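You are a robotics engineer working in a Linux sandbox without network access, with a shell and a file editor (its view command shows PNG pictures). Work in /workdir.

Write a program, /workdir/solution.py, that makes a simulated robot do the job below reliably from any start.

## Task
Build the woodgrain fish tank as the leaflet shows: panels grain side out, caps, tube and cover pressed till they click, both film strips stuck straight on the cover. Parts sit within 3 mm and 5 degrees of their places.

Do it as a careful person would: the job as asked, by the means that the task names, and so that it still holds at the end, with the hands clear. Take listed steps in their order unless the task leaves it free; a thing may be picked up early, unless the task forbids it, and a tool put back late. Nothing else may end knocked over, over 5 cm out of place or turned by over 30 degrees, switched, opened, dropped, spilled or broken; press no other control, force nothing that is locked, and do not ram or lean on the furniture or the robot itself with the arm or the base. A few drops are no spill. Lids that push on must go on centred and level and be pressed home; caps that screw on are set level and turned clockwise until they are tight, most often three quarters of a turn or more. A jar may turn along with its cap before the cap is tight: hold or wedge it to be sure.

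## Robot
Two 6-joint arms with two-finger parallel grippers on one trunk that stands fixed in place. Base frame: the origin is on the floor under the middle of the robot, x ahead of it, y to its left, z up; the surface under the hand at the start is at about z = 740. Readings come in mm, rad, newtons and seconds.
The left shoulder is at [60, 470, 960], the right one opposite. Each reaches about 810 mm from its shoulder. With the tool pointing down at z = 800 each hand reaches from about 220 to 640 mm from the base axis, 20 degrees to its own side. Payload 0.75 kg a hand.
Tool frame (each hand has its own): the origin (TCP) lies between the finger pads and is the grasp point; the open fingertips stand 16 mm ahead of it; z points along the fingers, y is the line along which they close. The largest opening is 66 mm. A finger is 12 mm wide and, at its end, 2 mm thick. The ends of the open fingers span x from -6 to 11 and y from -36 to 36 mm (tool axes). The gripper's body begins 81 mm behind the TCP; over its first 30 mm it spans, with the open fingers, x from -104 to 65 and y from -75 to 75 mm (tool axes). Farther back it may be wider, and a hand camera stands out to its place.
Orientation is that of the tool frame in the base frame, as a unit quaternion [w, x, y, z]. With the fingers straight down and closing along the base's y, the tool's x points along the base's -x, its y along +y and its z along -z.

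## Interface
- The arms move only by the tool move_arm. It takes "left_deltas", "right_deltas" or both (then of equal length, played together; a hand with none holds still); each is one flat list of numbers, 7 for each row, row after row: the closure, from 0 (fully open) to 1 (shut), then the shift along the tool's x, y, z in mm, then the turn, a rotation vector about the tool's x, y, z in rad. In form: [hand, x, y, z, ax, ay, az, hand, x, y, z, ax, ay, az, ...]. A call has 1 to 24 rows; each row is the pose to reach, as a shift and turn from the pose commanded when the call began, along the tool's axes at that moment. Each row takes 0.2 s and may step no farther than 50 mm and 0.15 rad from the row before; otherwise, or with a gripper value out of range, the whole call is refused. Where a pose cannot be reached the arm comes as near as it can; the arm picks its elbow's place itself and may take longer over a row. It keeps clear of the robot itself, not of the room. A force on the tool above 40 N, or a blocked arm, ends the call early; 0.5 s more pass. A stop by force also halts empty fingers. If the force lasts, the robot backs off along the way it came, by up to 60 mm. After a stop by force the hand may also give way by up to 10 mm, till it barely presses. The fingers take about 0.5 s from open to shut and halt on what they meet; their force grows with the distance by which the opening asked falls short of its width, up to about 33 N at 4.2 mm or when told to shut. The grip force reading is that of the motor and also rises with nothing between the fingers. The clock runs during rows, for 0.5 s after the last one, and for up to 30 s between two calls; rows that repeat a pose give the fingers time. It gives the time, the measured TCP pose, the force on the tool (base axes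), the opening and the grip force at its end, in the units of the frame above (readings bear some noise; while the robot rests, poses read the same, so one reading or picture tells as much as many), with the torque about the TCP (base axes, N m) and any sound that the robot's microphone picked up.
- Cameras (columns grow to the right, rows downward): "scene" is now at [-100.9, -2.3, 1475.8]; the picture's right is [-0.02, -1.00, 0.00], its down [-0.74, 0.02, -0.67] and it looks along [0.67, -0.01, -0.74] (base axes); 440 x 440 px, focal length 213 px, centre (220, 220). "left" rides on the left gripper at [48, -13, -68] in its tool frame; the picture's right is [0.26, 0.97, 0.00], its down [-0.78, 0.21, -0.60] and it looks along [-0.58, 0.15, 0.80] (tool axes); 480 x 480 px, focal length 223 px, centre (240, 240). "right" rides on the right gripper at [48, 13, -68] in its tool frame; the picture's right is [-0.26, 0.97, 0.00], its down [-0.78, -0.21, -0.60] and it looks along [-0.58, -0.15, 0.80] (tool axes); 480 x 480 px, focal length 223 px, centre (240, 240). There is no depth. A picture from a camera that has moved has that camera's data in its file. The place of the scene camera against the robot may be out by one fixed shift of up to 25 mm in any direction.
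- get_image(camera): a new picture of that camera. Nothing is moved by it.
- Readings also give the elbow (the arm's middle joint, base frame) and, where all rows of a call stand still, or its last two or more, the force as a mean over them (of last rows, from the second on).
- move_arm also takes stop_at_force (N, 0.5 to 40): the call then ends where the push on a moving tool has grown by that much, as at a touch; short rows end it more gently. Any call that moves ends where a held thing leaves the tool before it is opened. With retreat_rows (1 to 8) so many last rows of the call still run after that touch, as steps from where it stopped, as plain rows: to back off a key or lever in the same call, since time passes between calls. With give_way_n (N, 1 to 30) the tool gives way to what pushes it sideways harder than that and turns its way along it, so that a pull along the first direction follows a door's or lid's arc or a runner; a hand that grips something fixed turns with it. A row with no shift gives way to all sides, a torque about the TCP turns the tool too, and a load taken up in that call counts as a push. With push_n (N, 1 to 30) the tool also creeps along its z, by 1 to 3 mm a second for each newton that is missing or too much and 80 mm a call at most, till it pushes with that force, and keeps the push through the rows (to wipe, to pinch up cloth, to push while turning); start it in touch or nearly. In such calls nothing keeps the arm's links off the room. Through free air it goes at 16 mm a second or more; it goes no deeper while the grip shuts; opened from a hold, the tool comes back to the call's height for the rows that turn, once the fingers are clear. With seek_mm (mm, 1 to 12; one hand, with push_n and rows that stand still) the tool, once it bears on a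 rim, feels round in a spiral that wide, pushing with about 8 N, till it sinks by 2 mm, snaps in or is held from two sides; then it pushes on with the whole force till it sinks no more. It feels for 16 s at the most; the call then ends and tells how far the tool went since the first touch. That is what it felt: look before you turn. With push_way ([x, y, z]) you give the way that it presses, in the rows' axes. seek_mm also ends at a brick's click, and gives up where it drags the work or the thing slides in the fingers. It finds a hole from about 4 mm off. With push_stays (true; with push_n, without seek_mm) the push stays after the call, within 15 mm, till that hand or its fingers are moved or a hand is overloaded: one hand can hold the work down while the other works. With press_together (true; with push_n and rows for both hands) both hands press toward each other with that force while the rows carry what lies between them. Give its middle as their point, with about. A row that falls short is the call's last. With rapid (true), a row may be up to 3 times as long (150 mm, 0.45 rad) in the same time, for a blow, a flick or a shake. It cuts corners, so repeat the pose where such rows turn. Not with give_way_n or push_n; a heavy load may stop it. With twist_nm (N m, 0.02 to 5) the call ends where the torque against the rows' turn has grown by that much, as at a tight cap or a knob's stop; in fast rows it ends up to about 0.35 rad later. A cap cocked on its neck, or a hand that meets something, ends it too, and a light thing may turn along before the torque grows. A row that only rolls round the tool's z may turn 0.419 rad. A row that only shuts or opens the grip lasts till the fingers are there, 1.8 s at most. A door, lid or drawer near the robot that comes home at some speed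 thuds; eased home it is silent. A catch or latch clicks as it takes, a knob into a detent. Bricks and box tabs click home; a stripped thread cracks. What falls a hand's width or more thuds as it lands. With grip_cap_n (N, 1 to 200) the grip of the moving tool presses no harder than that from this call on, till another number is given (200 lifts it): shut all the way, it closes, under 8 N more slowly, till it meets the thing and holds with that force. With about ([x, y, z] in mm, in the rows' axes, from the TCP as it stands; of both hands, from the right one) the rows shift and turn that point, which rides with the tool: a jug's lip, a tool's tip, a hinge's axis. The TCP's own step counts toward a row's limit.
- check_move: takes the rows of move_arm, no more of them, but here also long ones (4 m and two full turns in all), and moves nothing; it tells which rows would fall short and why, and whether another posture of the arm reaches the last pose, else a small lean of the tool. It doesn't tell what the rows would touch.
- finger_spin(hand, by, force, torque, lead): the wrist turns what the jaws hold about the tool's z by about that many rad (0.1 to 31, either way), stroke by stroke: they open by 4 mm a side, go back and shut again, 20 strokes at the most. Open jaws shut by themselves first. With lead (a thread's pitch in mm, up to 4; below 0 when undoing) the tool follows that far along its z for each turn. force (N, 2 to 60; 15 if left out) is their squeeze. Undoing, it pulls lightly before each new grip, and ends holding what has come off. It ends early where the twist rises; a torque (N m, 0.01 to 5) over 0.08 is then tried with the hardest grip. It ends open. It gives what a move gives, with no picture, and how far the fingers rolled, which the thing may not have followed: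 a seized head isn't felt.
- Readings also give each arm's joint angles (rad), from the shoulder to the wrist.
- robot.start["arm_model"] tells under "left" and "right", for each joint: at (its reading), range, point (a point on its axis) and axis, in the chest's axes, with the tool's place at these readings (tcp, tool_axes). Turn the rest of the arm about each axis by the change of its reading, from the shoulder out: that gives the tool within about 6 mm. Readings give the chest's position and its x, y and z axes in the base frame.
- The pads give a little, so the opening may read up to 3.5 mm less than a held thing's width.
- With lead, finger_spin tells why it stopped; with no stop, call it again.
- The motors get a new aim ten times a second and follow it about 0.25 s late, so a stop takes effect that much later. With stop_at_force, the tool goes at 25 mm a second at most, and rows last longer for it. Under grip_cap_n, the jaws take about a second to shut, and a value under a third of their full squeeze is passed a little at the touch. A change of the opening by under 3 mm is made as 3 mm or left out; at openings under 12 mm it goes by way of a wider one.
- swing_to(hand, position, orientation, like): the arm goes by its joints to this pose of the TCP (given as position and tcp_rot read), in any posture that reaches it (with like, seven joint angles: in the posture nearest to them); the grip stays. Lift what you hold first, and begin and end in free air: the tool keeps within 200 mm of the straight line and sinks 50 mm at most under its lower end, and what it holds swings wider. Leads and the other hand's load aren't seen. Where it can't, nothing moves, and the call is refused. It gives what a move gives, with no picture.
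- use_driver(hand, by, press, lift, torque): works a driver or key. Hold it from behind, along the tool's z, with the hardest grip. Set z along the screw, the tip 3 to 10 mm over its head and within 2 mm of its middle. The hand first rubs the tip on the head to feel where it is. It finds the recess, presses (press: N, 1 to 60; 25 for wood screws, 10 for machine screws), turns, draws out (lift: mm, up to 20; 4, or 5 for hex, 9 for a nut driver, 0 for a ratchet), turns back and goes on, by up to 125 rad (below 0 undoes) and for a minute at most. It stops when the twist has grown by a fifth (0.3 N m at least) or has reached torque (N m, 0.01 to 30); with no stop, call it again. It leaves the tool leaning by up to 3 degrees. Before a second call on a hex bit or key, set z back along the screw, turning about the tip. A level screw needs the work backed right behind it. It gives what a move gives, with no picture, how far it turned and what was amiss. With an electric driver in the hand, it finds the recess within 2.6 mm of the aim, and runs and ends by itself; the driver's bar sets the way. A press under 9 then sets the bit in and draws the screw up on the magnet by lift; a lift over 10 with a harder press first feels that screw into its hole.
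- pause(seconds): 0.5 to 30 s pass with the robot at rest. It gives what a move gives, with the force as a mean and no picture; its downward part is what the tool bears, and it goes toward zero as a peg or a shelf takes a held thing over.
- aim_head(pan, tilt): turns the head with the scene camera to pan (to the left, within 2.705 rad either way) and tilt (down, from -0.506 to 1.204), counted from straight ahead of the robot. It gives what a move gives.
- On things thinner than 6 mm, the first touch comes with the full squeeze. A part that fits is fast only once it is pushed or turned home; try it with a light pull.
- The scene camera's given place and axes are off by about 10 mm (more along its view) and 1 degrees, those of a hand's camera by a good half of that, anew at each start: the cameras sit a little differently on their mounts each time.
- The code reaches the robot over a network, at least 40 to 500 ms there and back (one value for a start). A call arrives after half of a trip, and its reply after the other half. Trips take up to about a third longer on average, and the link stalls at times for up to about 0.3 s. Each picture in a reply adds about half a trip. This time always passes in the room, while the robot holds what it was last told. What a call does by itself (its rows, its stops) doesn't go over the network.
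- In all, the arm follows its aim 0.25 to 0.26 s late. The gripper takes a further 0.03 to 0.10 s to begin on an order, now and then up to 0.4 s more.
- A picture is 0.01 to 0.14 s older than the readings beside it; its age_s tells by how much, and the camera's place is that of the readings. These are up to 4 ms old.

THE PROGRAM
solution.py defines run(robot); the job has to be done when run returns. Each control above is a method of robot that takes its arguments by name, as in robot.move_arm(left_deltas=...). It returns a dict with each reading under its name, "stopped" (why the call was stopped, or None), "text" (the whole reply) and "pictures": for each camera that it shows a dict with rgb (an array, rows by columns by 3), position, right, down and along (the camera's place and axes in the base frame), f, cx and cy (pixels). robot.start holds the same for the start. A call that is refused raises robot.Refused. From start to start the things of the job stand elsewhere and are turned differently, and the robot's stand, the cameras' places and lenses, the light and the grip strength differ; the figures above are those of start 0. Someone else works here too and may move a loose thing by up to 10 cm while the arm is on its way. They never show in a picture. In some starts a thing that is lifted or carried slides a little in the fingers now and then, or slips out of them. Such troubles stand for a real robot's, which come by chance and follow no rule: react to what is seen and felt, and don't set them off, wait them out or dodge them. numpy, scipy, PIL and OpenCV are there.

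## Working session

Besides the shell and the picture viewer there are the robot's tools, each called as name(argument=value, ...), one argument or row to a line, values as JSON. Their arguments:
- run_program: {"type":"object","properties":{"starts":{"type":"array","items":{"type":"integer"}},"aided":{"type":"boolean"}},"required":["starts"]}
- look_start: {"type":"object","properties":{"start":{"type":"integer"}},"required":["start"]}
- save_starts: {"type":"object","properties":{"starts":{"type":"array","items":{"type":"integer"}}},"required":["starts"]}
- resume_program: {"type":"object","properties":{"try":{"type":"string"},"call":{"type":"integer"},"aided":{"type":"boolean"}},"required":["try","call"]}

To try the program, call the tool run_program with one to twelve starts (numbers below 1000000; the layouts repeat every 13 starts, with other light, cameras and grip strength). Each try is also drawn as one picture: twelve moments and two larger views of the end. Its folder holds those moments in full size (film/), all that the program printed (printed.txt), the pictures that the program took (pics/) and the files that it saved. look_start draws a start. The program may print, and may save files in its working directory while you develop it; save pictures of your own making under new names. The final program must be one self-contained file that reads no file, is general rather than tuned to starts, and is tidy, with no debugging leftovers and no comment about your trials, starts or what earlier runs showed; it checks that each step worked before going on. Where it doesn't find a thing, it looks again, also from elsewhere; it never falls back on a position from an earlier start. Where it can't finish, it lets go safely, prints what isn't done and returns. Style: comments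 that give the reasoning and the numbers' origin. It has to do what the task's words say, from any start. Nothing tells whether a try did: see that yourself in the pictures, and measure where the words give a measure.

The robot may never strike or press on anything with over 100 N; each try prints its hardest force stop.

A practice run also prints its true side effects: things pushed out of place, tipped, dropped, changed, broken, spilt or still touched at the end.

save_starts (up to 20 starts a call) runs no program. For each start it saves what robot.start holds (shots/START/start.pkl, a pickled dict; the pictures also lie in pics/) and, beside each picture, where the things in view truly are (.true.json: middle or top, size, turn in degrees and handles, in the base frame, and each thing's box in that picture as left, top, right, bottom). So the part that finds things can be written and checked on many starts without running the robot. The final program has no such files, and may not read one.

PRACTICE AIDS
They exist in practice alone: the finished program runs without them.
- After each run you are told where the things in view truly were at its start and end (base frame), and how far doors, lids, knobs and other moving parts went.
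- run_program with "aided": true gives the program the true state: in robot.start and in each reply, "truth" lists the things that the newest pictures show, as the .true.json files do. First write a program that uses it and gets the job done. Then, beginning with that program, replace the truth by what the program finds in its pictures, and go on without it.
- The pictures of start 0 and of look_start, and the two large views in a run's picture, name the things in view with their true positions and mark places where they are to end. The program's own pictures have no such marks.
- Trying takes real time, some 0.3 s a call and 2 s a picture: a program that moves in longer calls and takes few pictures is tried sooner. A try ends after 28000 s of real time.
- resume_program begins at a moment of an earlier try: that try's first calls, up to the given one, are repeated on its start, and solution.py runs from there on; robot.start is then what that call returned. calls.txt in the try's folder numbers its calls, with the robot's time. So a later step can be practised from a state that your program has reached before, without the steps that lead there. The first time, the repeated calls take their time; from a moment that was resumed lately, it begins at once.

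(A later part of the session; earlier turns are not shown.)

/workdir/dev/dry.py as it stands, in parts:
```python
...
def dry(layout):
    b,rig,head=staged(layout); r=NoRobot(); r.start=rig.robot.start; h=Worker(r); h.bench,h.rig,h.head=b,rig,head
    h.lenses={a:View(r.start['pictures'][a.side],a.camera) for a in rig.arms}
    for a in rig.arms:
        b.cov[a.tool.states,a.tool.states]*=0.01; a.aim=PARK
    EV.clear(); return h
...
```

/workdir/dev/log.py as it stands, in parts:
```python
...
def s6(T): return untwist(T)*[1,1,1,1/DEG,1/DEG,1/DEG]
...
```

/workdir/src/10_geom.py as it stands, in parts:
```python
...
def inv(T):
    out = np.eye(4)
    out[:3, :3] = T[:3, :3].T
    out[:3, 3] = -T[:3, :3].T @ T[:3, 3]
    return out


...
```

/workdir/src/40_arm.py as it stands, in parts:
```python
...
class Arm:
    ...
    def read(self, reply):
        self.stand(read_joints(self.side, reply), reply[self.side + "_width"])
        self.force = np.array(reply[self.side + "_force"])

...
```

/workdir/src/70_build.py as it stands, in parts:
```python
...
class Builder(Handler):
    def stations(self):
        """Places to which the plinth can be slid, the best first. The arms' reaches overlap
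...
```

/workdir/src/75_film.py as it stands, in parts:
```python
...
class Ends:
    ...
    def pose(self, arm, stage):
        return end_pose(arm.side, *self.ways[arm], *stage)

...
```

```bash
cd /workdir && tar czf bak/05.tgz src dev exp && cat src/45_bench.py src/55_plan.py
```

```text
# ----------------------------------------------------------------------------
# The kit: how each part can lie and be gripped, and where it belongs.
# ----------------------------------------------------------------------------

# The tool's pose on the part, the width gripped, the opening to come with, and a penalty.
Grasp = collections.namedtuple("Grasp", "pose width opening penalty")

TILTS = np.arange(-60, 61, 7.5) * DEG
# The corners of a fingertip (pad and blade) and the spot of the pad that does the holding.
TIP_CORNERS, TIP = np.array([[-6, 0, 16], [6, 0, 16], [11, 0, 13.5]]), np.array([0, 0, 9.0])


def pinches(point, closing, width, play, penalty=0.0, down=-EZ):
    """Grasps at every tilt about the closing line and with the hand either way round.
    The pads lie over the point, and the fingertips reach just as far down as it."""
    grasps = []
    for sign, tilt in itertools.product((1, -1), TILTS):
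        pose = np.eye(4)
        pose[:3, :3] = np.column_stack([np.cross(sign * closing, down), sign * closing, down])
        pose = pose @ turn(1, tilt)
        reach = ((TIP_CORNERS - TIP) @ pose[:3, :3].T @ down).max()
        pose[:3, 3] = point - reach * down - pose[:3, :3] @ TIP
        grasps.append(Grasp(pose, width, min(width + 2 * play, OPEN), penalty + 0.6 * tilt ** 2))
    return grasps


def turned(rest, first, last, step=5):
    return [turn(2, yaw * DEG) @ rest for yaw in range(first, last, step)]


ANY_WAY, EITHER_END = turned(np.eye(4), 0, 360), turned(np.eye(4), -90, 90)


class Part(Node):
    """A loose thing. `rests` are the poses in which it can lie on a flat top; lifted by `rise`,
    it is clear of its holder or seat, and an empty hand is clear of it."""

    def __init__(self, world, name, pieces, rests, grasps=(), round_about=None, rise=45.0):
        super().__init__(world, name, world.board, pieces=pieces)
        self.grasps, self.rests, self.round_about, self.rise = list(grasps), rests, round_about, rise
        corners = np.vstack([piece.points for piece in pieces])
        self.middle, self.radius = (corners.min(0) + corners.max(0)) / 2, np.linalg.norm(np.ptp(corners, axis=0)) / 2
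        self.small, self.skin = self.radius < 50, skin(pieces, max(self.radius / 25, 3))
        self.found = self.seated = False

    @property
    def group(self):
        """The part and all that is built on it."""
        return [part for part in self.world.parts if part.rides_on(self)]

    def mark(self, found):
        for part in self.group:
            part.found = found

    def unsettle(self, mm):
        """It may have slid by about so much: between the pads, or on what it stands on."""
        if self.hand:
            self.doubt(mm * np.array([1, 0.1, 1, 0.2, 2, 0.2]), inv(self.local) @ shift(*TIP))
        else:
            self.doubt(mm * np.array([1, 1, 0.1, 0.05, 0.05, 0.5]), inv(self.pose) @ shift(*self.pose[:3, 3]))


def make_panel(world, length):
    # By its faces anywhere along the top; one that lies flat, across its edges.
    places = np.arange(-90, 91, 15.0)
    places = places[np.abs(places) < length / 2 - 10]
    grasps = [g for y in places for g in pinches([0, y, 19], EX, 4, 6, (y / 60) ** 2)]
    grasps += [g for y in places[::2] for s in (-1, 1) for g in pinches([1.5 * s, y, 20], EZ, 40, 8, 3, s * EX)]
    rests = [rest for s in (-1, 1) for rest in turned(shift(z=2) @ turn(1, s * np.pi / 2) @ shift(z=-20), -90, 90)]
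    return Part(world, "long panel" if length > 150 else "short panel", panel_shape(length), rests, grasps, rise=62)


def make_cap(world):
    ways = [turn(2, a)[:3, 0] for a in np.arange(0, 180, 15) * DEG]
    grasps = [g for closing in ways for g in pinches([0, 0, 2], closing, 15, 5)]
    # Where room is short, it is taken higher up and with less play.
    grasps += [g for closing in ways for g in pinches([0, 0, 5], closing, 15, 3, 1.5)]
    # One that lies on its side, with its x down, is taken by its sides or else from end to end.
    for down, closing in (turn(2, roll * DEG)[:3, :2].T for roll in (0, -20, 20)):
        grasps += pinches(2.5 * down + 7 * EZ, closing, 15, 3, 0.5 + abs(down[1]), down)
    grasps += pinches([5, 0, 9.6], EZ, 19, 5, 2, EX)
    rests = [np.eye(4), *turned(shift(-9, 0, 7.6) @ turn(1, np.pi / 2), 0, 360, 45)]
    return Part(world, "cap", cap_shape(), rests, grasps, 2)


SIGHTS = 14  # the filter keeps track of where so many past pictures were taken from


class Bench(World):
    """The green board and all that stands on or round it."""

    def __init__(self):
        super().__init__()
        self.board = Node(self, "board", pieces=board_shape())
        self.viewpoints = itertools.cycle([Node(self, "viewpoint") for _ in range(SIGHTS)])
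        self.platform = Fixture(self, "platform", pieces=platform_shape())
        self.table = Fixture(self, "table", self.board, pieces=table_shape())
        self.rack = Fixture(self, "rack", self.board, shift(-68, 280), rack_shape())
        self.block = Fixture(self, "block", self.board, shift(-107.5, 0), block_shape())
        self.rest = Fixture(self, "rest", self.board, shift(-110, -300), rest_shape())

        self.plinth = Part(self, "plinth", plinth_shape(), EITHER_END, [
            g for x, y in POSTS for closing in (EX, EY)
            for g in pinches([x, y, 24] - 3 * np.sign([x, y, 0]) * closing, closing, 18, 8)])
        self.panels = [make_panel(self, length) for length in (121, 121, 201, 201)]
        self.caps = [make_cap(self) for _ in POSTS]
        self.tank = Part(self, "tank", tank_shape(), EITHER_END,
                         [g for x in span(58.5) for g in pinches([x, 0, 92], EX, 3, 9)], rise=75)
        self.hood = Part(self, "hood", hood_shape(), ANY_WAY,
                         pinches([HANDLE, 0, 11], EX, 12, 7) + pinches([HANDLE, 0, 11], EY, 44, 8, 1.0))
        self.tube = Part(self, "tube", tube_shape(), turned(shift(z=8), -90, 90),
                         [g for y in range(-30, 31, 15) for g in pinches([0, y, -6.5], EX, 15, 6, (y / 30) ** 2)], 1)
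        self.cover = Part(self, "cover", cover_shape(), ANY_WAY,
                          [g for y in range(-45, 46, 15) for g in pinches([0, y, 1.5], EX, 56, 5, (y / 30) ** 2)])
        self.strips = [Part(self, "film strip", strip_shape(-6.5), turned(shift(z=24.5), -90, 90)) for _ in range(2)]
        self.leaflet = Part(self, "leaflet", leaflet_shape(), turned(np.eye(4), -40, 41))
        # Of things of one colour the larger comes first, as the smaller would fit into its outline.
        self.parts = [self.leaflet, self.plinth, self.hood, self.cover, self.tank,
                      *self.panels[::-1], *self.strips, self.tube, *self.caps]

        # What lies in a holder is first expected there; the panels lean 5 degrees in their slots.
        homes = [(panel, self.rack, shift(x, 0, 8) @ turn(1, -5 * DEG), [1, 2, 0.3, 0.1, 2, 0.3])
                 for panel, x in zip(self.panels, RACK_SLOTS)]
        homes += [(strip, self.block, shift(x, 0, 24.5), [1, 1, 0.5, 0.1, 0.1, 0.5])
                  for strip, x in zip(self.strips, span(27.5))]
        homes += [(self.tube, self.rest, shift(z=19), [1, 2, 0.5, 0.1, 0, 0.3])]
        for part, holder, local, sigmas in homes:
            part.put(holder, local, sigmas)
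            part.found = True

    def bodies(self):
        return [self.board] + [part for part in self.parts if part.found]

    def floor(self, x, y):
        """The height of the broad top, if any, on which a small thing would come to lie."""
        height = ground(x, y)
        for body, which in ((self.rack, 0), (self.block, 0), (self.plinth, 0), (self.hood, 1)):
            if body.found:
                slab, frame = body.pieces[which], inv(self.board.pose) @ body.pose
                low, high = slab.points.min(0), slab.points.max(0)
                places = apply(inv(frame), np.stack([x, y, height], -1))
                over = ((places > low) & (places < high))[..., :2].all(-1)
                height = np.where(over, height + high[2] - places[..., 2], height)
        return height


def ground(x, y):
    """The height of the board, or of the table beside it."""
    return np.where((np.abs(x) < BOARD[0]) & (np.abs(y) < BOARD[1]), 0.0, TABLE)


# ----------------------------------------------------------------------------
# Planning: clear ways, good viewpoints, and which hand takes a part how.
# ----------------------------------------------------------------------------

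class Room:
    """All that stands in a hand's way, as (piece, pose) pairs. A plan once made is checked
    with less `care`, so that a millimetre's correction doesn't overthrow it."""

    def __init__(self, placed, care=1.0):
        self.care = care
        corners = [apply(T, piece.points) for piece, T in placed]
        self.low, self.high = np.array([c.min(0) for c in corners]), np.array([c.max(0) for c in corners])
        self.planes = [np.c_[piece.normals, piece.offsets] @ inv(T) for piece, T in placed]

    def admits(self, pose, points, margins):
        points = apply(pose, points)
        margins = np.broadcast_to(margins, len(points))
        low, high = points - margins[:, None], points + margins[:, None]
        for k in np.flatnonzero(((self.low < high.max(0)) & (self.high > low.min(0))).all(1)):
            near = ((self.low[k] < high) & (self.high[k] > low)).all(1)
            if ((points[near] @ self.planes[k][:, :3].T + self.planes[k][:, 3]).max(1) < margins[near]).any():
                return False
        return True

    def admits_arm(self, arm, angles, opening, extra=0.0):
        points, margins = arm.cloud(angles, opening)
        return np.isfinite(arm.strain(angles)) and self.admits(arm.pose_at(angles), points, self.care * margins + extra)


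def standing(bench, without=None):
    """The pieces of all that no hand carries."""
    return [(piece, pose) for body in bench.solids() if not body.hand and not body.rides_on(without)
            for pose in [body.pose] for piece in body.pieces]


def carried(bench, arm):
    return [(piece, body.pose) for body in bench.solids() if body.hand is arm.tool for piece in body.pieces]


def clear_path(arm, goal, room):
    """The shortest of a few paths up, over and down, by the joints, that keeps clear; else a detour.

    The margin grows with the distance from the ends, as the arm cuts corners on its way."""
    def lifts(q):
        tucked = np.where([0, 1, 1, 0, 0, 0], PARK, q)
        return [q, q - [0, 0.1, 0, 0, 0, 0], q - [0, 0.25, 0, 0, 0, 0], (q + tucked) / 2, tucked]

    def length(corners):
        return np.linalg.norm(np.diff(corners, axis=0) * [1, 1, 0.6, 0.3, 0.3, 0.2], axis=1).sum()

    def passes(q, margin):
        points, margins = arm.cloud(q, arm.width)
        pose = arm.pose_at(q)
        return room.admits(pose, points, margins + margin) and (
            not arm.held or room.admits(pose @ arm.held.local, arm.held.skin, margin))

    def detours(q):
        options = q + arm.tool.world.random.normal(size=(40, 6)) * 0.25 - [0.1, 0.1, 0, 0, 0, 0]
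        return itertools.islice((q for q in options if np.isfinite(arm.strain(q)) and passes(q, 22)), 12)

    def candidates():
        yield from sorted(([start, a, b, goal] for a in lifts(start) for b in lifts(goal)), key=length)
        yield from ([start, a, lifts(a)[-1], lifts(goal)[-1], goal] for a in detours(start))
        yield from ([start, lifts(start)[-1], lifts(b)[-1], b, goal] for b in detours(goal))

    start = arm.tool.angles
    for corners in candidates():
        fine = np.vstack([np.linspace(a, b, 8) for a, b in zip(corners, corners[1:])])
        places = np.r_[0, np.cumsum(strides(arm.side, fine))]
        ticks = np.linspace(0, places[-1], int(places[-1] / 15) + 2)[1:]
        path = resample(fine, places, ticks)
        margins = np.minimum(0.2 * np.minimum(ticks, places[-1] - ticks), 22)
        if all(passes(path[i], margins[i]) for i in np.argsort(-margins)[:-1]):
            return list(path)
    return None


def uncertainty(part, other, cov):
    """How unsure the part's place on another thing is, in mm, in the worst direction at its ends."""
    ends = apply(part.pose, [part.skin.min(0), part.skin.max(0)])
    gain = part.gain() - other.gain()
    G = np.vstack([gain[:3] + np.cross(gain[3:].T, end).T for end in ends])
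    return np.sqrt(np.linalg.eigvalsh(G @ cov @ G.T)[-1] / 2)


def best_viewpoint(arm, room, part, other, lens):
    """Joint angles at which the arm's camera tells most about where the part is on the other thing."""
    bench, count = part.world, 4000
    focus = apply(part.pose, part.middle) - [0, 0, 15]
    draw = functools.partial(bench.random.uniform, size=count)
    poses = np.tile(np.eye(4), (count, 1, 1))
    poses[:, :3, :3] = Rotation.from_euler("ZYX", np.c_[draw(-3.2, 3.2), draw(2.2, 3.6), draw(-0.7, 0.7)]).as_matrix()
    # The fingers leave the upper half of the picture free.
    spots = unit(np.c_[draw(-0.3, 0.3), draw(-0.6, 0), np.ones(count)]) * draw(130, 300)[:, None]
    poses[:, :3, 3] = focus - np.einsum("nij,nj->ni", poses[:, :3, :3], apply(arm.camera.local, spots))
    options = arm.solve(poses)
    options = (q for q in options[arm.strain(options) < 1] if room.admits_arm(arm, q, OPEN, 25))

    def doubt_left(angles):
        saved, joints, width = bench.save(), arm.tool.joints, arm.width
        arm.stand(arm.reading_for(angles), OPEN)
        # The picture has to show both, not lean on what is thought to be known of either.
        for body in (part, bench.plinth):
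            body.doubt([3, 3, 2, 0.5, 0.5, 1])
        marks = bench.marks(lens, [body for body in bench.bodies() if body is part or body.rides_on(bench.plinth)])
        H = marks.slopes()[marks.sure] / 1.2
        left = uncertainty(part, other, np.linalg.solve(np.eye(len(bench.cov)) + bench.cov @ (H.T @ H), bench.cov))
        arm.stand(joints, width)
        bench.restore(saved)
        return left

    return min(itertools.islice(options, 30), key=doubt_left, default=None)


def way_out(arm, part, pose, grasp, room):
    """Shifts that take the hand, with or without the part, from a grasp into free air:
    straight up or, for a small part under something, out from under it first."""
    tool = pose @ grasp.pose
    back = -30 * unit(tool[:3, 2] * [1, 1, 0]) + 2 * EZ
    for shifts in [[part.rise * EZ]] + [[back, back + part.rise * EZ]] * int(part.small):
        steps = [shift(*s) for a, b in zip([0 * EZ] + shifts, shifts) for s in np.linspace(a, b, 4)]
        if (all(room.admits_arm(arm, arm.solve(step @ tool), grasp.opening + 2 * room.care) for step in steps)
                and not (part.small and not all(room.admits(step @ pose, part.middle[None], 7) for step in steps[1:]))):
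            return shifts
    return None


class Holds:
    """The ways to hold a part at some poses, with their costs. Reach is worked out for all
    at once; whether there is room for the hand, only for those that come into question."""

    def __init__(self, part, hands, poses, room):
        self.part, self.hands, self.poses, self.room, self.checked = part, hands, poses, room, {}
        self.costs = np.zeros((len(poses), len(hands)))
        for arm in {arm for arm, _ in hands}:
            own = [k for k, hand in enumerate(hands) if hand[0] is arm]
            tools = np.array(poses)[:, None] @ np.array([hands[k][1].pose for k in own])
            self.costs[:, own] = np.maximum(*(arm.strain(arm.solve(shift(z=z) @ tools)) for z in (0, part.rise)))
        self.costs += [grasp.penalty / 2 for _, grasp in hands]

    def has_room(self, i, k):
        arm, grasp = self.hands[k]
        key = arm, (self.poses[i] @ grasp.pose).round(2).tobytes()
        if key not in self.checked:
            self.checked[key] = way_out(arm, self.part, self.poses[i], grasp, self.room) is not None
        if not self.checked[key]:
            self.costs[i, k] = np.inf
        return self.checked[key]


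# One hand's carrying of a part to a pose.
Leg = collections.namedtuple("Leg", "cost arm grasp start goal")


def legs(starts, goals):
    """The possible legs between two sets of holds, the cheapest first."""
    unused = np.zeros(len(starts.hands))
    while True:
        costs = starts.costs.min(0) + goals.costs.min(0) + unused
        k = costs.argmin()
        i, j = starts.costs[:, k].argmin(), goals.costs[:, k].argmin()
        if np.isinf(costs[k]):
            return
        if starts.has_room(i, k) and goals.has_room(j, k):
            unused[k] = np.inf
            yield Leg(costs[k], *starts.hands[k], starts.poses[i], goals.poses[j])


def free_spots(part, room):
    """Places on the board, with room round them, where a part can be set down to be gripped anew."""
    bench = part.world
    if part in bench.panels or part is bench.tube:
        return  # they would fall over or roll
    for x, y in itertools.product(range(-120, 121, 40), range(-360, 361, 40)):
        spot = bench.board.pose @ shift(x, y)
        if not part.small:
            poses = [spot @ pose for pose in turned(np.eye(4), 0, 360, 30)]
            yield from ([pose] for pose in poses if room.admits(pose @ shift(z=9), part.skin, 8))
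        elif abs(y) < 210 and room.admits(spot, [[0, 0, 23]], 22):
            if part.pose[2, 2] < 0.5:
                yield from ([spot @ rest] for rest in part.rests[1:])
            yield [spot @ pose for pose in turned(np.eye(4), 0, 360, 15)]


def meeting_spots(part):
    """Poses in the air between the arms at which one hand may pass a part to the other."""
    if part in part.world.panels or part is part.world.tube:
        for y, yaw, roll in itertools.product((-80, 80), range(0, 360, 30), (0, -45, 45)):
            yield [shift(380, y, 950) @ turn(2, yaw * DEG) @ turn(1, roll * DEG)]


def hands_pass(first, second, rise):
    """Whether the taking hand can come in beside the giving one, and that one then draw back."""
    def angles(leg, back):
        return leg.arm.solve(first.goal @ leg.grasp.pose @ shift(z=-back))

    return np.isfinite(first.arm.strain(angles(first, rise))) and all(
        Room(first.arm.pieces(angles(first, a), first.grasp.opening)).admits_arm(second.arm, angles(second, b), 40, 20)
        for a, b in ((0, 0), (0, rise), (rise, 0)))


def plan_route(part, goals, arms, regrip):
    """The best single leg from where the part is to one of the goals; with `regrip`, the best two."""
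    room = Room(standing(part.world, part), 0.3 if part.hand else 1)
    any_hand = [(arm, grasp) for arm in arms for grasp in part.grasps]
    first_hand = [(arm, arm.grasp._replace(pose=inv(part.local))) for arm in arms if arm.held is part] or any_hand
    here = Holds(part, first_hand, [part.pose], room)
    if part.hand:
        here.costs[:], here.has_room = 0, lambda i, k: True
    if not regrip:
        return list(itertools.islice(legs(here, Holds(part, first_hand, goals, room)), 1))

    there, routes = Holds(part, any_hand, goals, room), []
    for spots, meeting in ((free_spots(part, room), False), (meeting_spots(part), True)):
        for spot in spots:
            tries = 6 if meeting else 1
            seconds = list(itertools.islice(legs(Holds(part, any_hand, spot[:1], room), there), tries))
            firsts = itertools.islice(legs(here, Holds(part, first_hand, spot, room)), tries) if seconds else []
            routes += [[a, b] for a in firsts for b in seconds
                       if not meeting or (a.arm is not b.arm and hands_pass(a, b, part.rise))]
    return min(routes, key=lambda route: route[0].cost + route[1].cost, default=None)
```

```bash
cd /workdir && cat src/60_skills.py src/65_handle.py && cat exp/e3.py dev/log.py dev/mk.sh
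```

```text
# ----------------------------------------------------------------------------
# Looking and getting about
# ----------------------------------------------------------------------------

# Postures of the left hand from which its camera overlooks its half of the table, high above
# all things: x, y, z, then heading, tilt and roll in degrees. The right hand mirrors them.
# They differ in every joint, so the same pictures calibrate the arm.
LOOKOUTS = ((480, 250, 990, -100, -10, 10), (420, 120, 980, -60, 10, 20), (300, 120, 970, -20, 0, -30),
            (300, 330, 1000, -10, 0, 0), (540, 190, 1000, -10, 10, -10), (500, 380, 1000, 0, 0, -25))


class Scout:
    """Keeps the bench's model true to what the cameras show."""

    def __init__(self, robot):
        self.robot, self.bench = robot, Bench()
        self.rig = Rig(robot, self.bench)
        scene = robot.start["pictures"]["scene"]
        pose = shift(*scene["position"])
        pose[:3, :3] = Rotation.from_matrix(np.transpose([scene["right"], scene["down"], scene["along"]])).as_matrix()
        self.head = Node(self.bench, "scene", None, pose)
        self.head.doubt([15, 15, 20, 1, 1, 1])
        self.lenses = {arm: View(robot.start["pictures"][arm.side], arm.camera) for arm in self.rig.arms}

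    def picture(self, camera):
        return View(self.robot.get_image(camera=camera.name)["pictures"][camera.name], camera)

    def room(self, arm, more=()):
        return Room(standing(self.bench) + carried(self.bench, self.rig.other(arm)) + list(more))

    def travel(self, arm, angles):
        require(np.isfinite(arm.strain(angles)), "out of reach")
        if np.abs(angles - arm.tool.angles).max() < 0.03:
            return
        path = clear_path(arm, angles, self.room(arm))
        require(path, "no clear way")
        require(self.rig.follow({arm: path}, 150 if arm.held else 210), "stopped on the way")
        if arm.held:
            arm.held.unsettle(1)

    def stand_aside(self, arm):
        """Takes an arm out of the other's way."""
        self.travel(arm, np.r_[0.1, PARK[1:3], arm.tool.angles[3:] if arm.held else PARK[3:]])

    def make_way_for(self, arm):
        other = self.rig.other(arm)
        try:
            self.stand_aside(other)
        except Trouble:
            self.stand_aside(arm)
            self.stand_aside(other)

    def look(self, camera):
        """Updates the filter from a new picture. A part that isn't where it was expected is
        sought nearby, and failing that counts as lost."""
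        bench, view = self.bench, self.picture(camera)
        bodies = [finger for arm in self.rig.arms for finger in arm.fingers] + bench.bodies()
        saved = bench.save()
        supports = bench.fit(view, bodies)
        seen = {part: tally(supports[body] for body in part.group) for part in bench.parts if part.found and not part.seated}
        strays = [part for part, (share, count) in seen.items() if share < 0.5 and count * (1 - share) > 7 + part.radius / 6]
        if strays:
            bench.restore(saved)
            supports = bench.fit(view, [body for body in bodies if not any(map(body.rides_on, strays))])
        for part in strays:
            saved = bench.save()
            part.unsettle(5 if part.hand else 12)
            supports.update(bench.fit(view, part.group))
            share, count = tally(supports[body] for body in part.group)
            if share < 0.7 or count < seen[part][1] / 2:
                bench.restore(saved)
                # Poor light may explain half of the edges missing; whether a hand still has it, the fingers tell.
                part.mark(seen[part][0] > 0.33 or bool(part.hand))
        view.supports = supports
        return view

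    def lookout(self, arm, index):
        x, y, z, heading, tilt, roll = LOOKOUTS[index] * np.array([1, SIDE[arm.side]] * 3)
        return inverse(arm.side, shift(x, y, z) @ turn(2, heading * DEG) @ turn(1, np.pi - tilt * DEG) @ turn(2, roll * DEG))

    def get_bearings(self):
        """Finds the board, and each hand camera's place against it, from scratch."""
        bench = self.bench
        for arm in self.rig.arms:
            self.rig.swing(arm, PARK)
        view = self.picture(self.head)
        find_board(bench, view)
        require(bench.fit(view, bench.bodies())[bench.board][0] > 0.5, "the board isn't in sight")
        sights = [Sight(bench, view)]
        for part in (bench.leaflet, bench.plinth):
            find(part, sights)
        for arm in self.rig.arms:
            for index in range(len(LOOKOUTS)):
                self.travel(arm, self.lookout(arm, index))
                view, saved = self.picture(arm.camera), bench.save()
                bench.fit(view, arm.fingers)
                shares = [share for share, count in bench.fit(view, bench.bodies()).values() if count > 15]
                if len(shares) > 2 and np.mean(shares) > 0.78:
                    break
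                bench.restore(saved)
            else:
                raise Trouble(f"the {arm.side} camera's pictures don't match the scene")
            sights.append(Sight(bench, view))
        self.search(sights, 4)
        return True

    def search(self, sights=(), at_least=1):
        """Looks from one lookout after another till all parts are found."""
        bench, arms = self.bench, [arm for arm in self.rig.arms if not arm.held]
        order = range(1 if sights else 0, len(LOOKOUTS))
        if not sights:
            for arm in self.rig.arms:
                self.stand_aside(arm)
            sights = [Sight(bench, self.look(self.head))]
        for batch in (order[:at_least + 1], order[at_least + 1:]):
            for arm in arms if batch else ():
                for index in batch:
                    self.travel(arm, self.lookout(arm, index))
                    sights.append(Sight(bench, self.look(arm.camera)))
                self.stand_aside(arm)
            for sight in sights:
                sight.predict(bench)
            for part in bench.parts:
                if not part.found and not part.seated:
                    find(part, sights)
            if all(part.found for part in bench.parts):
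                break


# ----------------------------------------------------------------------------
# Taking, passing and setting down
# ----------------------------------------------------------------------------

class Handler(Scout):
    def reach(self, arm, pose, speed=70.0, within=1.5, tries=3):
        """A straight move through free air, repeated while the readings show it to be off."""
        for _ in range(tries):
            require(self.rig.follow({arm: arm.line(pose)}, speed), "stopped on the way")
            if np.linalg.norm(untwist(inv(pose) @ arm.tool.pose) * [1, 1, 1, 80, 80, 80]) < within:
                break

    def clasp(self, arm, part, grasp):
        """Shuts the fingers. They centre the part and turn its faces to theirs."""
        self.rig.grip({arm: 0.0})
        if not arm.feels(grasp):
            self.rig.grip({arm: grasp.opening})
            return False
        off = untwist(shift(*-TIP) @ inv(arm.tool.pose) @ part.pose @ grasp.pose @ shift(*TIP))
        local = shift(*TIP) @ twist(off * [1, 0, 1, 0, 1, 0]) @ shift(*-TIP) @ inv(grasp.pose)
        part.put(arm.tool, local, [1.5, 0.5, 1.5, 1, 2, 1], inv(local) @ shift(*TIP))
        arm.held, arm.grasp = part, grasp
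        return True

    def approach(self, part, arm, grasp):
        """Brings the open hand over the part, looks closely, and goes down round it."""
        def way():
            require(part.found, f"the {part.name} has been moved")
            if part.hand:
                return [-part.rise * (part.pose @ grasp.pose)[:3, 2]]
            shifts = way_out(arm, part, part.pose, grasp, Room(standing(self.bench, part), 0.3))
            require(shifts, f"no room round the {part.name}")
            return shifts

        if not part.hand:
            self.make_way_for(arm)
        self.rig.grip({arm: OPEN})
        for _ in range(2):
            hover = shift(*way()[-1]) @ part.pose @ grasp.pose
            self.travel(arm, arm.solve(hover))
            self.look(arm.camera)
            shifts = way()
            if np.linalg.norm(hover[:3, 3] - shifts[-1] - (part.pose @ grasp.pose)[:3, 3]) < 6:
                break
        self.rig.grip({arm: grasp.opening})
        for step in shifts[-2::-1]:
            self.reach(arm, shift(*step) @ part.pose @ grasp.pose)
        self.reach(arm, part.pose @ grasp.pose)
        return shifts

    def withdraw(self, arm, shifts):
        start = arm.tool.pose
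        for step in shifts:
            self.reach(arm, shift(*step) @ start, tries=1)

    def pick(self, part, arm, grasp):
        shifts = self.approach(part, arm, grasp)
        gripped = self.clasp(arm, part, grasp)
        self.withdraw(arm, shifts)
        require(gripped, f"missed the {part.name}")
        self.look(arm.camera)

    def let_go(self, arm, parent, local, sigmas):
        """Opens the hand, which leaves the part at about that pose on the parent, and takes it away upward."""
        part, arm.held = arm.held, None
        self.rig.grip({arm: arm.grasp.opening})
        part.put(parent, local, sigmas, inv(local) @ shift(*local[:3, 3]))
        self.withdraw(arm, [45 * EZ])

    def set_down(self, arm, goal):
        part, board = arm.held, self.bench.board
        self.travel(arm, arm.solve(shift(z=part.rise) @ goal @ inv(part.local)))
        self.look(arm.camera)
        self.reach(arm, shift(z=6) @ goal @ inv(part.local))
        self.rig.follow({arm: arm.line(shift(z=-1.5) @ goal @ inv(part.local))}, 20, free=False)
        self.let_go(arm, board, inv(board.pose) @ goal, [3, 3, 0.5, 0.3, 0.3, 3])
        self.look(arm.camera)

    def hand_over(self, first, second):
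        giver, taker, part = first.arm, second.arm, first.arm.held
        self.travel(giver, giver.solve(first.goal @ inv(part.local)))
        self.approach(part, taker, second.grasp)
        if self.clasp(taker, part, second.grasp):
            giver.held = None
            self.rig.grip({giver: giver.grasp.opening})
            part.unsettle(2)
        empty = giver if taker.held else taker
        self.withdraw(empty, [-part.rise * empty.tool.pose[:3, 2]])
        require(taker.held, f"the other hand missed the {part.name}")
        self.stand_aside(giver)

    def slide(self, part, leg):
        """Drags a thing that is too heavy to lift by a corner."""
        arm, board = leg.arm, self.bench.board
        shifts = self.approach(part, arm, leg.grasp)
        if not self.clasp(arm, part, leg.grasp):
            self.withdraw(arm, shifts)
            raise Trouble(f"missed the {part.name}")
        start, level = arm.tool.pose, board.pose @ flattened(inv(board.pose) @ part.pose)
        goal = shift(z=1) @ leg.goal @ inv(level) @ start
        # The drag bends the soft arm by about 4 mm.
        self.rig.follow({arm: arm.line(shift(*4 * unit((goal - start)[:2, 3])) @ goal)}, 40, free=False)
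        self.let_go(arm, board, flattened(inv(board.pose) @ arm.tool.pose @ inv(start) @ level), [8, 8, 0.3, 0.1, 0.1, 5])
        self.rig.grip({arm: OPEN})
        self.travel(arm, self.lookout(arm, 1))
        self.look(arm.camera)

    def recover(self):
        """After a trouble: notes what has slipped out, and lifts the hands into free air."""
        for arm in self.rig.arms:
            if arm.held and not arm.feels(arm.grasp):
                part, arm.held = arm.held, None
                part.hand_to(self.bench.board)
                part.mark(False)
                self.rig.grip({arm: arm.grasp.opening})
            lifted = shift(z=55) @ arm.tool.pose
            cramped = not Room(standing(self.bench)).admits_arm(arm, arm.tool.angles, arm.width, 25)
            if cramped and np.isfinite(arm.strain(arm.solve(lifted))):
                self.rig.follow({arm: arm.line(lifted)}, 50, free=False)

    def watch(self, arm, part, host, goal):
        """Brings the other hand's camera to where it best sees the part go to its goal."""
        other = self.rig.other(arm)
        room = self.room(other, arm.pieces(arm.solve(goal @ inv(part.local)), arm.grasp.opening))
        angles = best_viewpoint(other, room, part, host, self.lenses[other])
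        require(angles is not None, "no place to look from")
        self.rig.grip({other: OPEN})
        self.travel(other, angles)
        return other.camera


def run(robot):
    h=builder(robot); b,rig=h.bench,h.rig
    if not h.more:
        h.get_bearings()
        h.shift_plinth(next(h.stations())); dbg('plinth',s6(b.plinth.pose))
    for i,(name,parts,seat) in enumerate(steps(b)):
        if i<h.more.get('step',0): continue
        checkpoint(h,step=i); dbg('=====',name); h.persist(h.advance,parts,seat)
    checkpoint(h,step=12)
# ---- development only ----
import pickle, time, traceback, sys
np.set_printoptions(precision=1, suppress=True, linewidth=200)
LOG=[]; OUT=open('dbg.txt','w')
def dbg(*a): print(f'[{len(LOG)}]',*a,file=OUT,flush=True)
def s6(T): return untwist(T)*[1,1,1,1/DEG,1/DEG,1/DEG]
class Spy:
    def __init__(s,r): s.r=r; s.start=r.start; s.Refused=r.Refused; s.truth=r.start.get('truth'); s.t=0
    def __getattr__(s,n):
        def f(**kw):
            t=time.time(); rep=getattr(s.r,n)(**kw); s.t+=time.time()-t
            if rep.get('truth'): s.truth=rep['truth']
            LOG.append(dict(name=n,kw=kw,rep=dict(rep)))
            extra=[l for l in rep['text'].split('\n') if l and not l.startswith(('clock','left_','right_','chest','head pan','left joints','right joints','stops so far','stopped'))]
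            if n!='get_image' and (extra or rep.get('stopped')): dbg('  >>',rep.get('stopped'),'|',' / '.join(extra)[:300])
            return rep
        return f
def note(**kw): LOG[-1].update(kw)
def snapshot(w): return [(w.nodes.index(n.parent) if n.parent else None,n.local.copy(),getattr(n,'joints',None),n.found) for n in w.nodes]
_fit=World.fit
def fit(w,view,bodies,*a,**k):
    e=view.entry if view.hands is None else None
    if e is not None and 'before' not in e: e['before']=(w.cov.astype(np.float32),snapshot(w))
    s=_fit(w,view,bodies,*a,**k)
    if e is not None: e['after']=snapshot(w)
    return s
World.fit=fit
_vi=View.__init__
def vi(v,*a): _vi(v,*a); v.entry=LOG[-1] if LOG and LOG[-1]['name']=='get_image' else None
View.__init__=vi
_look=Scout.look
def look(s,camera,*a,**k):
    v=_look(s,camera,*a,**k); v.entry['after']=snapshot(s.bench); sh,n=tally(v.supports.values())
    dbg(f'  look {camera.name[0]} {sh:.2f}/{n:.0f}',*[f"{b.name}{'*' if b.hand else ''}{'' if b.found else '(LOST)'} {x[0]:.2f}/{x[1]:.0f}" for b,x in v.supports.items() if (x[1]>7 and x[0]<.7) or not b.found or (b.hand and b.name!='finger')])
    return v
Scout.look=look
def traced(cls,name,fmt=None):
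    f=getattr(cls,name) if cls else globals()[name]
    def g(*a,**k):
        if not fmt: dbg(name,*[getattr(x,'name',None) or x.side for x in a if isinstance(x,(Node,Arm))]); return f(*a,**k)
        t=time.time(); r=f(*a,**k); dbg(name,fmt(r,*a),f'{time.time()-t:.0f}s' if time.time()-t>2 else ''); return r
    setattr(cls,name,g) if cls else globals().__setitem__(name,g)
traced(None,'find',lambda r,p,s:f'{p.name} {p.found} {s6(p.local).round()}')
traced(None,'plan_route',lambda r,p,*a:p.name+' '+' + '.join(f'{l.arm.side} {l.cost:.1f} at {l.grasp.pose[:3,3].round()} dir {l.grasp.pose[:3,2]} to {l.goal[:3,3].round()}' for l in r or []))
for _n in ('search','pick','slide','hand_over','set_down','insert'): traced(Builder,_n)
traced(None,'height',lambda r,p,s:f'{r:.1f} at {s6(inv(s.host.pose@s.pose)@p.pose)} +-{uncertainty(p,s.host,p.world.cov):.1f}')
traced(Builder,'push',lambda r,s,a,f,*m:f'{f} tip {apply(a.tool.pose,TIP)} force {a.force}')
traced(Finisher,'see_strip',lambda r,h,s,*a:f'{r} {min((s6(inv(p)@s.local) for p in FILM_PLACES.values()),key=np.linalg.norm)}')
traced(Ends,'__init__',lambda r,e,*a:list(e.ways.values()))
traced(Ends,'move',lambda r,e,f,s,*a:f'{s[-1]} {s6(inv(f[-1])@e.between())} {e.rig.left.force} {e.rig.right.force} {[(*map(int,t["centre"]),t["tilt"]) for t in e.rig.robot.truth or [] if "strip" in t["name"]]}')
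traced(Finisher,'dab')
_ins=Builder.insert
def ins(s,a,seat): p=a.held; _ins(s,a,seat); dbg('SEATED',s6(inv(seat.host.pose@seat.pose)@p.pose))
Builder.insert=ins
_cm=Rig.command
def cm(s,tracks,**k): r=_cm(s,tracks,**k); note(aims={a.side:(a.aim,a.tool.joints) for a in tracks}); return r
Rig.command=cm
traced(Builder,'clasp',lambda r,s,a,p,g:f'{r} width {a.width} off {s6(p.local@g.pose)}')
_tr=Trouble.__init__
def tr(s,*a): _tr(s,*a); dbg('TROUBLE',*a)
Trouble.__init__=tr
def checkpoint(h,**more):
    w=h.bench; ix=lambda n: None if n is None else w.nodes.index(n)
    pickle.dump(dict(start=h.first,cov=w.cov,snap=snapshot(w),seated=[p.seated for p in w.parts],more=more,
        arms=[(a.aim,a.opening,ix(a.held),a.grasp and tuple(a.grasp),a.friction.state,a.friction.cov) for a in h.rig.arms]),open(f'ck{len(LOG)}.pkl','wb')); dbg('checkpoint')
def builder(robot,cls=None):
    """a new one, or after resume_program the one of the checkpoint named in dev/resume.txt"""
    cls=cls or Builder
    if robot.start['clock']==0: h=cls(robot); h.first=dict(robot.start); h.more={}; return h
    import glob
    now=robot.start
    Cs={f:pickle.load(open('/workdir/runs/'+f,'rb')) for f in open('/workdir/dev/resume.txt').read().split()[::-1]}
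    f=min(Cs,key=lambda f:max(np.abs(q-read_joints(s,now)).max() for s,q in zip(SIDE,[x[2] for x in Cs[f]['snap'] if x[2] is not None]))); C=Cs[f]
    robot.start=C['start']; h=cls(robot); h.first=C['start']; w=h.bench; w.cov=C['cov']; h.more=C['more']
    LOG.extend(dict(name='old',rep={}) for _ in range(int(f.split('ck')[-1][:-4])))
    for n,(par,loc,q,found) in zip(w.nodes,C['snap']):
        n.parent=None if par is None else w.nodes[par]; n.local=loc; n.found=found
        if q is not None: n.joints=q; n.weights=n.basis(q)
    for p,s in zip(w.parts,C['seated']): p.seated=s
    for a,(a.aim,a.opening,held,g,a.friction.state,a.friction.cov) in zip(h.rig.arms,C['arms']): a.held=None if held is None else w.nodes[held]; a.grasp=g and Grasp(*g)
    h.rig.take(now); return h
def spied(f):
    def run(robot):
        r=Spy(robot); t=time.time()
        try: f(r)
        except Exception: print(traceback.format_exc()[-120:]); dbg(traceback.format_exc())
        finally:
            pickle.dump(dict(start=dict(r.start),log=LOG),open('log.pkl','wb'))
            print('calls',len(LOG),'pics',sum(l['name']=='get_image' for l in LOG),'real',round(time.time()-t),'in calls',round(r.t))
    return run
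#!/bin/bash
# mk.sh [experiment file]: development build; mk.sh final: the finished program
cd /workdir
if [ "$1" = final ]; then cat src/*.py > solution.py; else cat src/*.py dev/log.py "$@" > solution.py; echo 'run=spied(run)' >> solution.py; fi
python3 -c "compile(open('solution.py').read(),'solution.py','exec')" && wc -l solution.py
```

```bash
cd /workdir && cat > /tmp/u.py <<'E'
exec(open('/workdir/dev/dry.py').read())
for s in (8,9):
    h=dry(s); b=h.bench
    print(s,'board',b.board.pose[:2,3].round(),[(p.name,s6(inv(b.board.pose)@p.pose)[[0,1,5]].round()) for p in [b.plinth,b.leaflet,b.hood,b.cover,*b.caps]])
    print([x[:2,3].round() for x in h.stations()])
E
python3 /tmp/u.py; cat dev/fake.py dev/ck.py; ls runs shots/8 shots/8/pics
```

```text
8 board [495.  50.] [('plinth', array([ 70., -19., 178.])), ('leaflet', array([310.,  40.,   0.])), ('hood', array([ 117., -347.,   -6.])), ('cover', array([ -28., -300.,    0.])), ('cap', array([-122.,  -90.,   80.])), ('cap', array([ -80., -152.,    0.])), ('cap', array([ 120., -189.,  -98.])), ('cap', array([  81., -166., -117.]))]
[array([575.,  30.]), array([575.,  45.]), array([575.,  60.]), array([575.,  75.]), array([575.,  90.])]
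9 board [443.  44.] [('plinth', array([ 40.,  14., 177.])), ('leaflet', array([309.,  98.,   4.])), ('hood', array([  95., -301.,    0.])), ('cover', array([ -28., -300.,    0.])), ('cap', array([-156., -197.,  169.])), ('cap', array([ -58., -173.,  179.])), ('cap', array([ 123., -132.,  -91.])), ('cap', array([  -4., -175., -103.]))]
[]
exec(open('/workdir/dev/replay.py').read())
RUNS={s:f'010_start{s if s!=2 else 15}/../010_start{s if s!=2 else 15}' for s in range(13) if s!=10}
def truths():
    if os.path.exists('/workdir/dev/truths.pkl'): return pickle.load(open('/workdir/dev/truths.pkl','rb'))
    import json
    R={s:alltruth(pickle.load(open(f'/workdir/runs/010_start{s if s!=2 else 15}/log.pkl','rb'))) for s in range(13) if s!=10}
    T={}
    for k in (10,23):
        for f in glob.glob(f'/workdir/shots/{k}/pics/000_*.true.json'):
            for t in json.load(open(f))['things']: T[(t['name'],round(t['centre'][0]/8),round(t['centre'][1]/8)) if 'cap' in t['name'] else t['name']]=t
    R[10]=list(T.values()); pickle.dump(R,open('/workdir/dev/truths.pkl','wb')); return R
def staged(s):
    TT=truths()[s]; b,rig,head=make(pickle.load(open('/workdir/shots/0/start.pkl','rb')))
    tu=[t for t in TT if t['name']=='lamp tube'][0]; TB=truepose(tu); TB[2,3]=749; TB=TB@shift(110,300); caps=iter(b.caps); b.board.put(None,TB,np.ones(6))
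    b.leaflet.put(b.board,shift(310,40,-9),np.zeros(6)); b.leaflet.found=True
    for t in TT:
        n=t['name'].split()[-1]
        if n in('plinth','tank','hood','cover','cap','leaflet'):
            p=next(caps,None) if n=='cap' else getattr(b,n); P=inv(TB)@truepose(t)
            if n=='hood': P=settle(p,P)
            if n=='cap' and t['tilt']: P=P@shift(z=2)@p.rests[1]
            p.put(b.board,P,np.ones(6)*.5); p.found=True
    for a in rig.arms: a.stand(PARK,66.)
    return b,rig,head
def why(b,part,arm,pose,n=4):
    H=Holds(part,[(arm,g) for g in part.grasps],[pose],None); c=H.costs[0]; out=[f'{np.isfinite(c).sum()} in reach']
    for k in np.argsort(c)[:min(n,np.isfinite(c).sum())]:
        g=part.grasps[k]; q=arm.solve(pose@g.pose); P,M=arm.cloud(q,g.opening+2); hit=[]
        for nd in b.solids():
            if not nd.hand and nd is not part:
                R=Room([(pc,nd.pose) for pc in nd.pieces])
                if not R.admits(pose@g.pose,P,M): hit.append((nd.name,next(p.round().astype(int).tolist() for p,m in zip(P,M) if not R.admits(pose@g.pose,[p],m))))
        out.append(f'{c[k]:.1f} tilt {np.arccos(-(pose@g.pose)[2,2])/DEG:.0f} q {q.round(1)} {hit}')
    print(part.name,arm.side,pose[:3,3].round(),*out,sep='\n  ')
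# offline: h=at('018_start7/ck393.pkl')
exec(open('/workdir/dev/fake.py').read())
np.set_printoptions(precision=1,suppress=True,linewidth=200)
class NoRobot:
    Refused=KeyError
def at(f,cls=None):
    C=pickle.load(open('/workdir/runs/'+f,'rb')); r=NoRobot(); r.start=C['start']; h=(cls or Finisher)(r); w=h.bench; w.cov=C['cov']; h.more=C['more']
    for n,(par,loc,q,found) in zip(w.nodes,C['snap']):
        n.parent=None if par is None else w.nodes[par]; n.local=loc; n.found=found
        if q is not None: n.joints=q; n.weights=n.basis(q)
    for p,s in zip(w.parts,C['seated']): p.seated=s
    for a,(a.aim,a.opening,held,g,a.friction.state,a.friction.cov) in zip(h.rig.arms,C['arms']): a.held=None if held is None else w.nodes[held]; a.grasp=g and Grasp(*g)
    return h
def hits(b,arm,pose,opening,skip=()):
    q=arm.solve(pose); P,M=arm.cloud(q,opening); out=[f'{float(arm.strain(q)):.1f}']
    for nd in b.solids():
        if not nd.hand and nd not in skip:
            R=Room([(pc,nd.pose) for pc in nd.pieces])
            if not R.admits(pose,P,M): out.append((nd.name,next(p.round().astype(int).tolist() for p,m in zip(P,M) if not R.admits(pose,[p],m))))
    return out
runs:
002_start1
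003_start0
004_start0
005_start10
005_start2
005_start3
006_start3
007_start3
008_start10
008_start2
010_start0
010_start1
010_start11
010_start12
010_start15
010_start3
010_start4
010_start5
010_start6
010_start7
010_start8
010_start9
011_start12
012_start2
012_start9
013_start2
013_start7
014_start2
014_start7
015_start2
016_start2
016_start7
017_start2
017_start7
018_start2
018_start7
019_start7
020_start7
021_start7
022_start7
023_start7
024_start7
025_start7

shots/8:
pics
start.pkl

shots/8/pics:
000_left.json
000_left.png
000_left.true.json
000_right.json
000_right.png
000_right.true.json
000_scene.json
000_scene.png
000_scene.true.json
```

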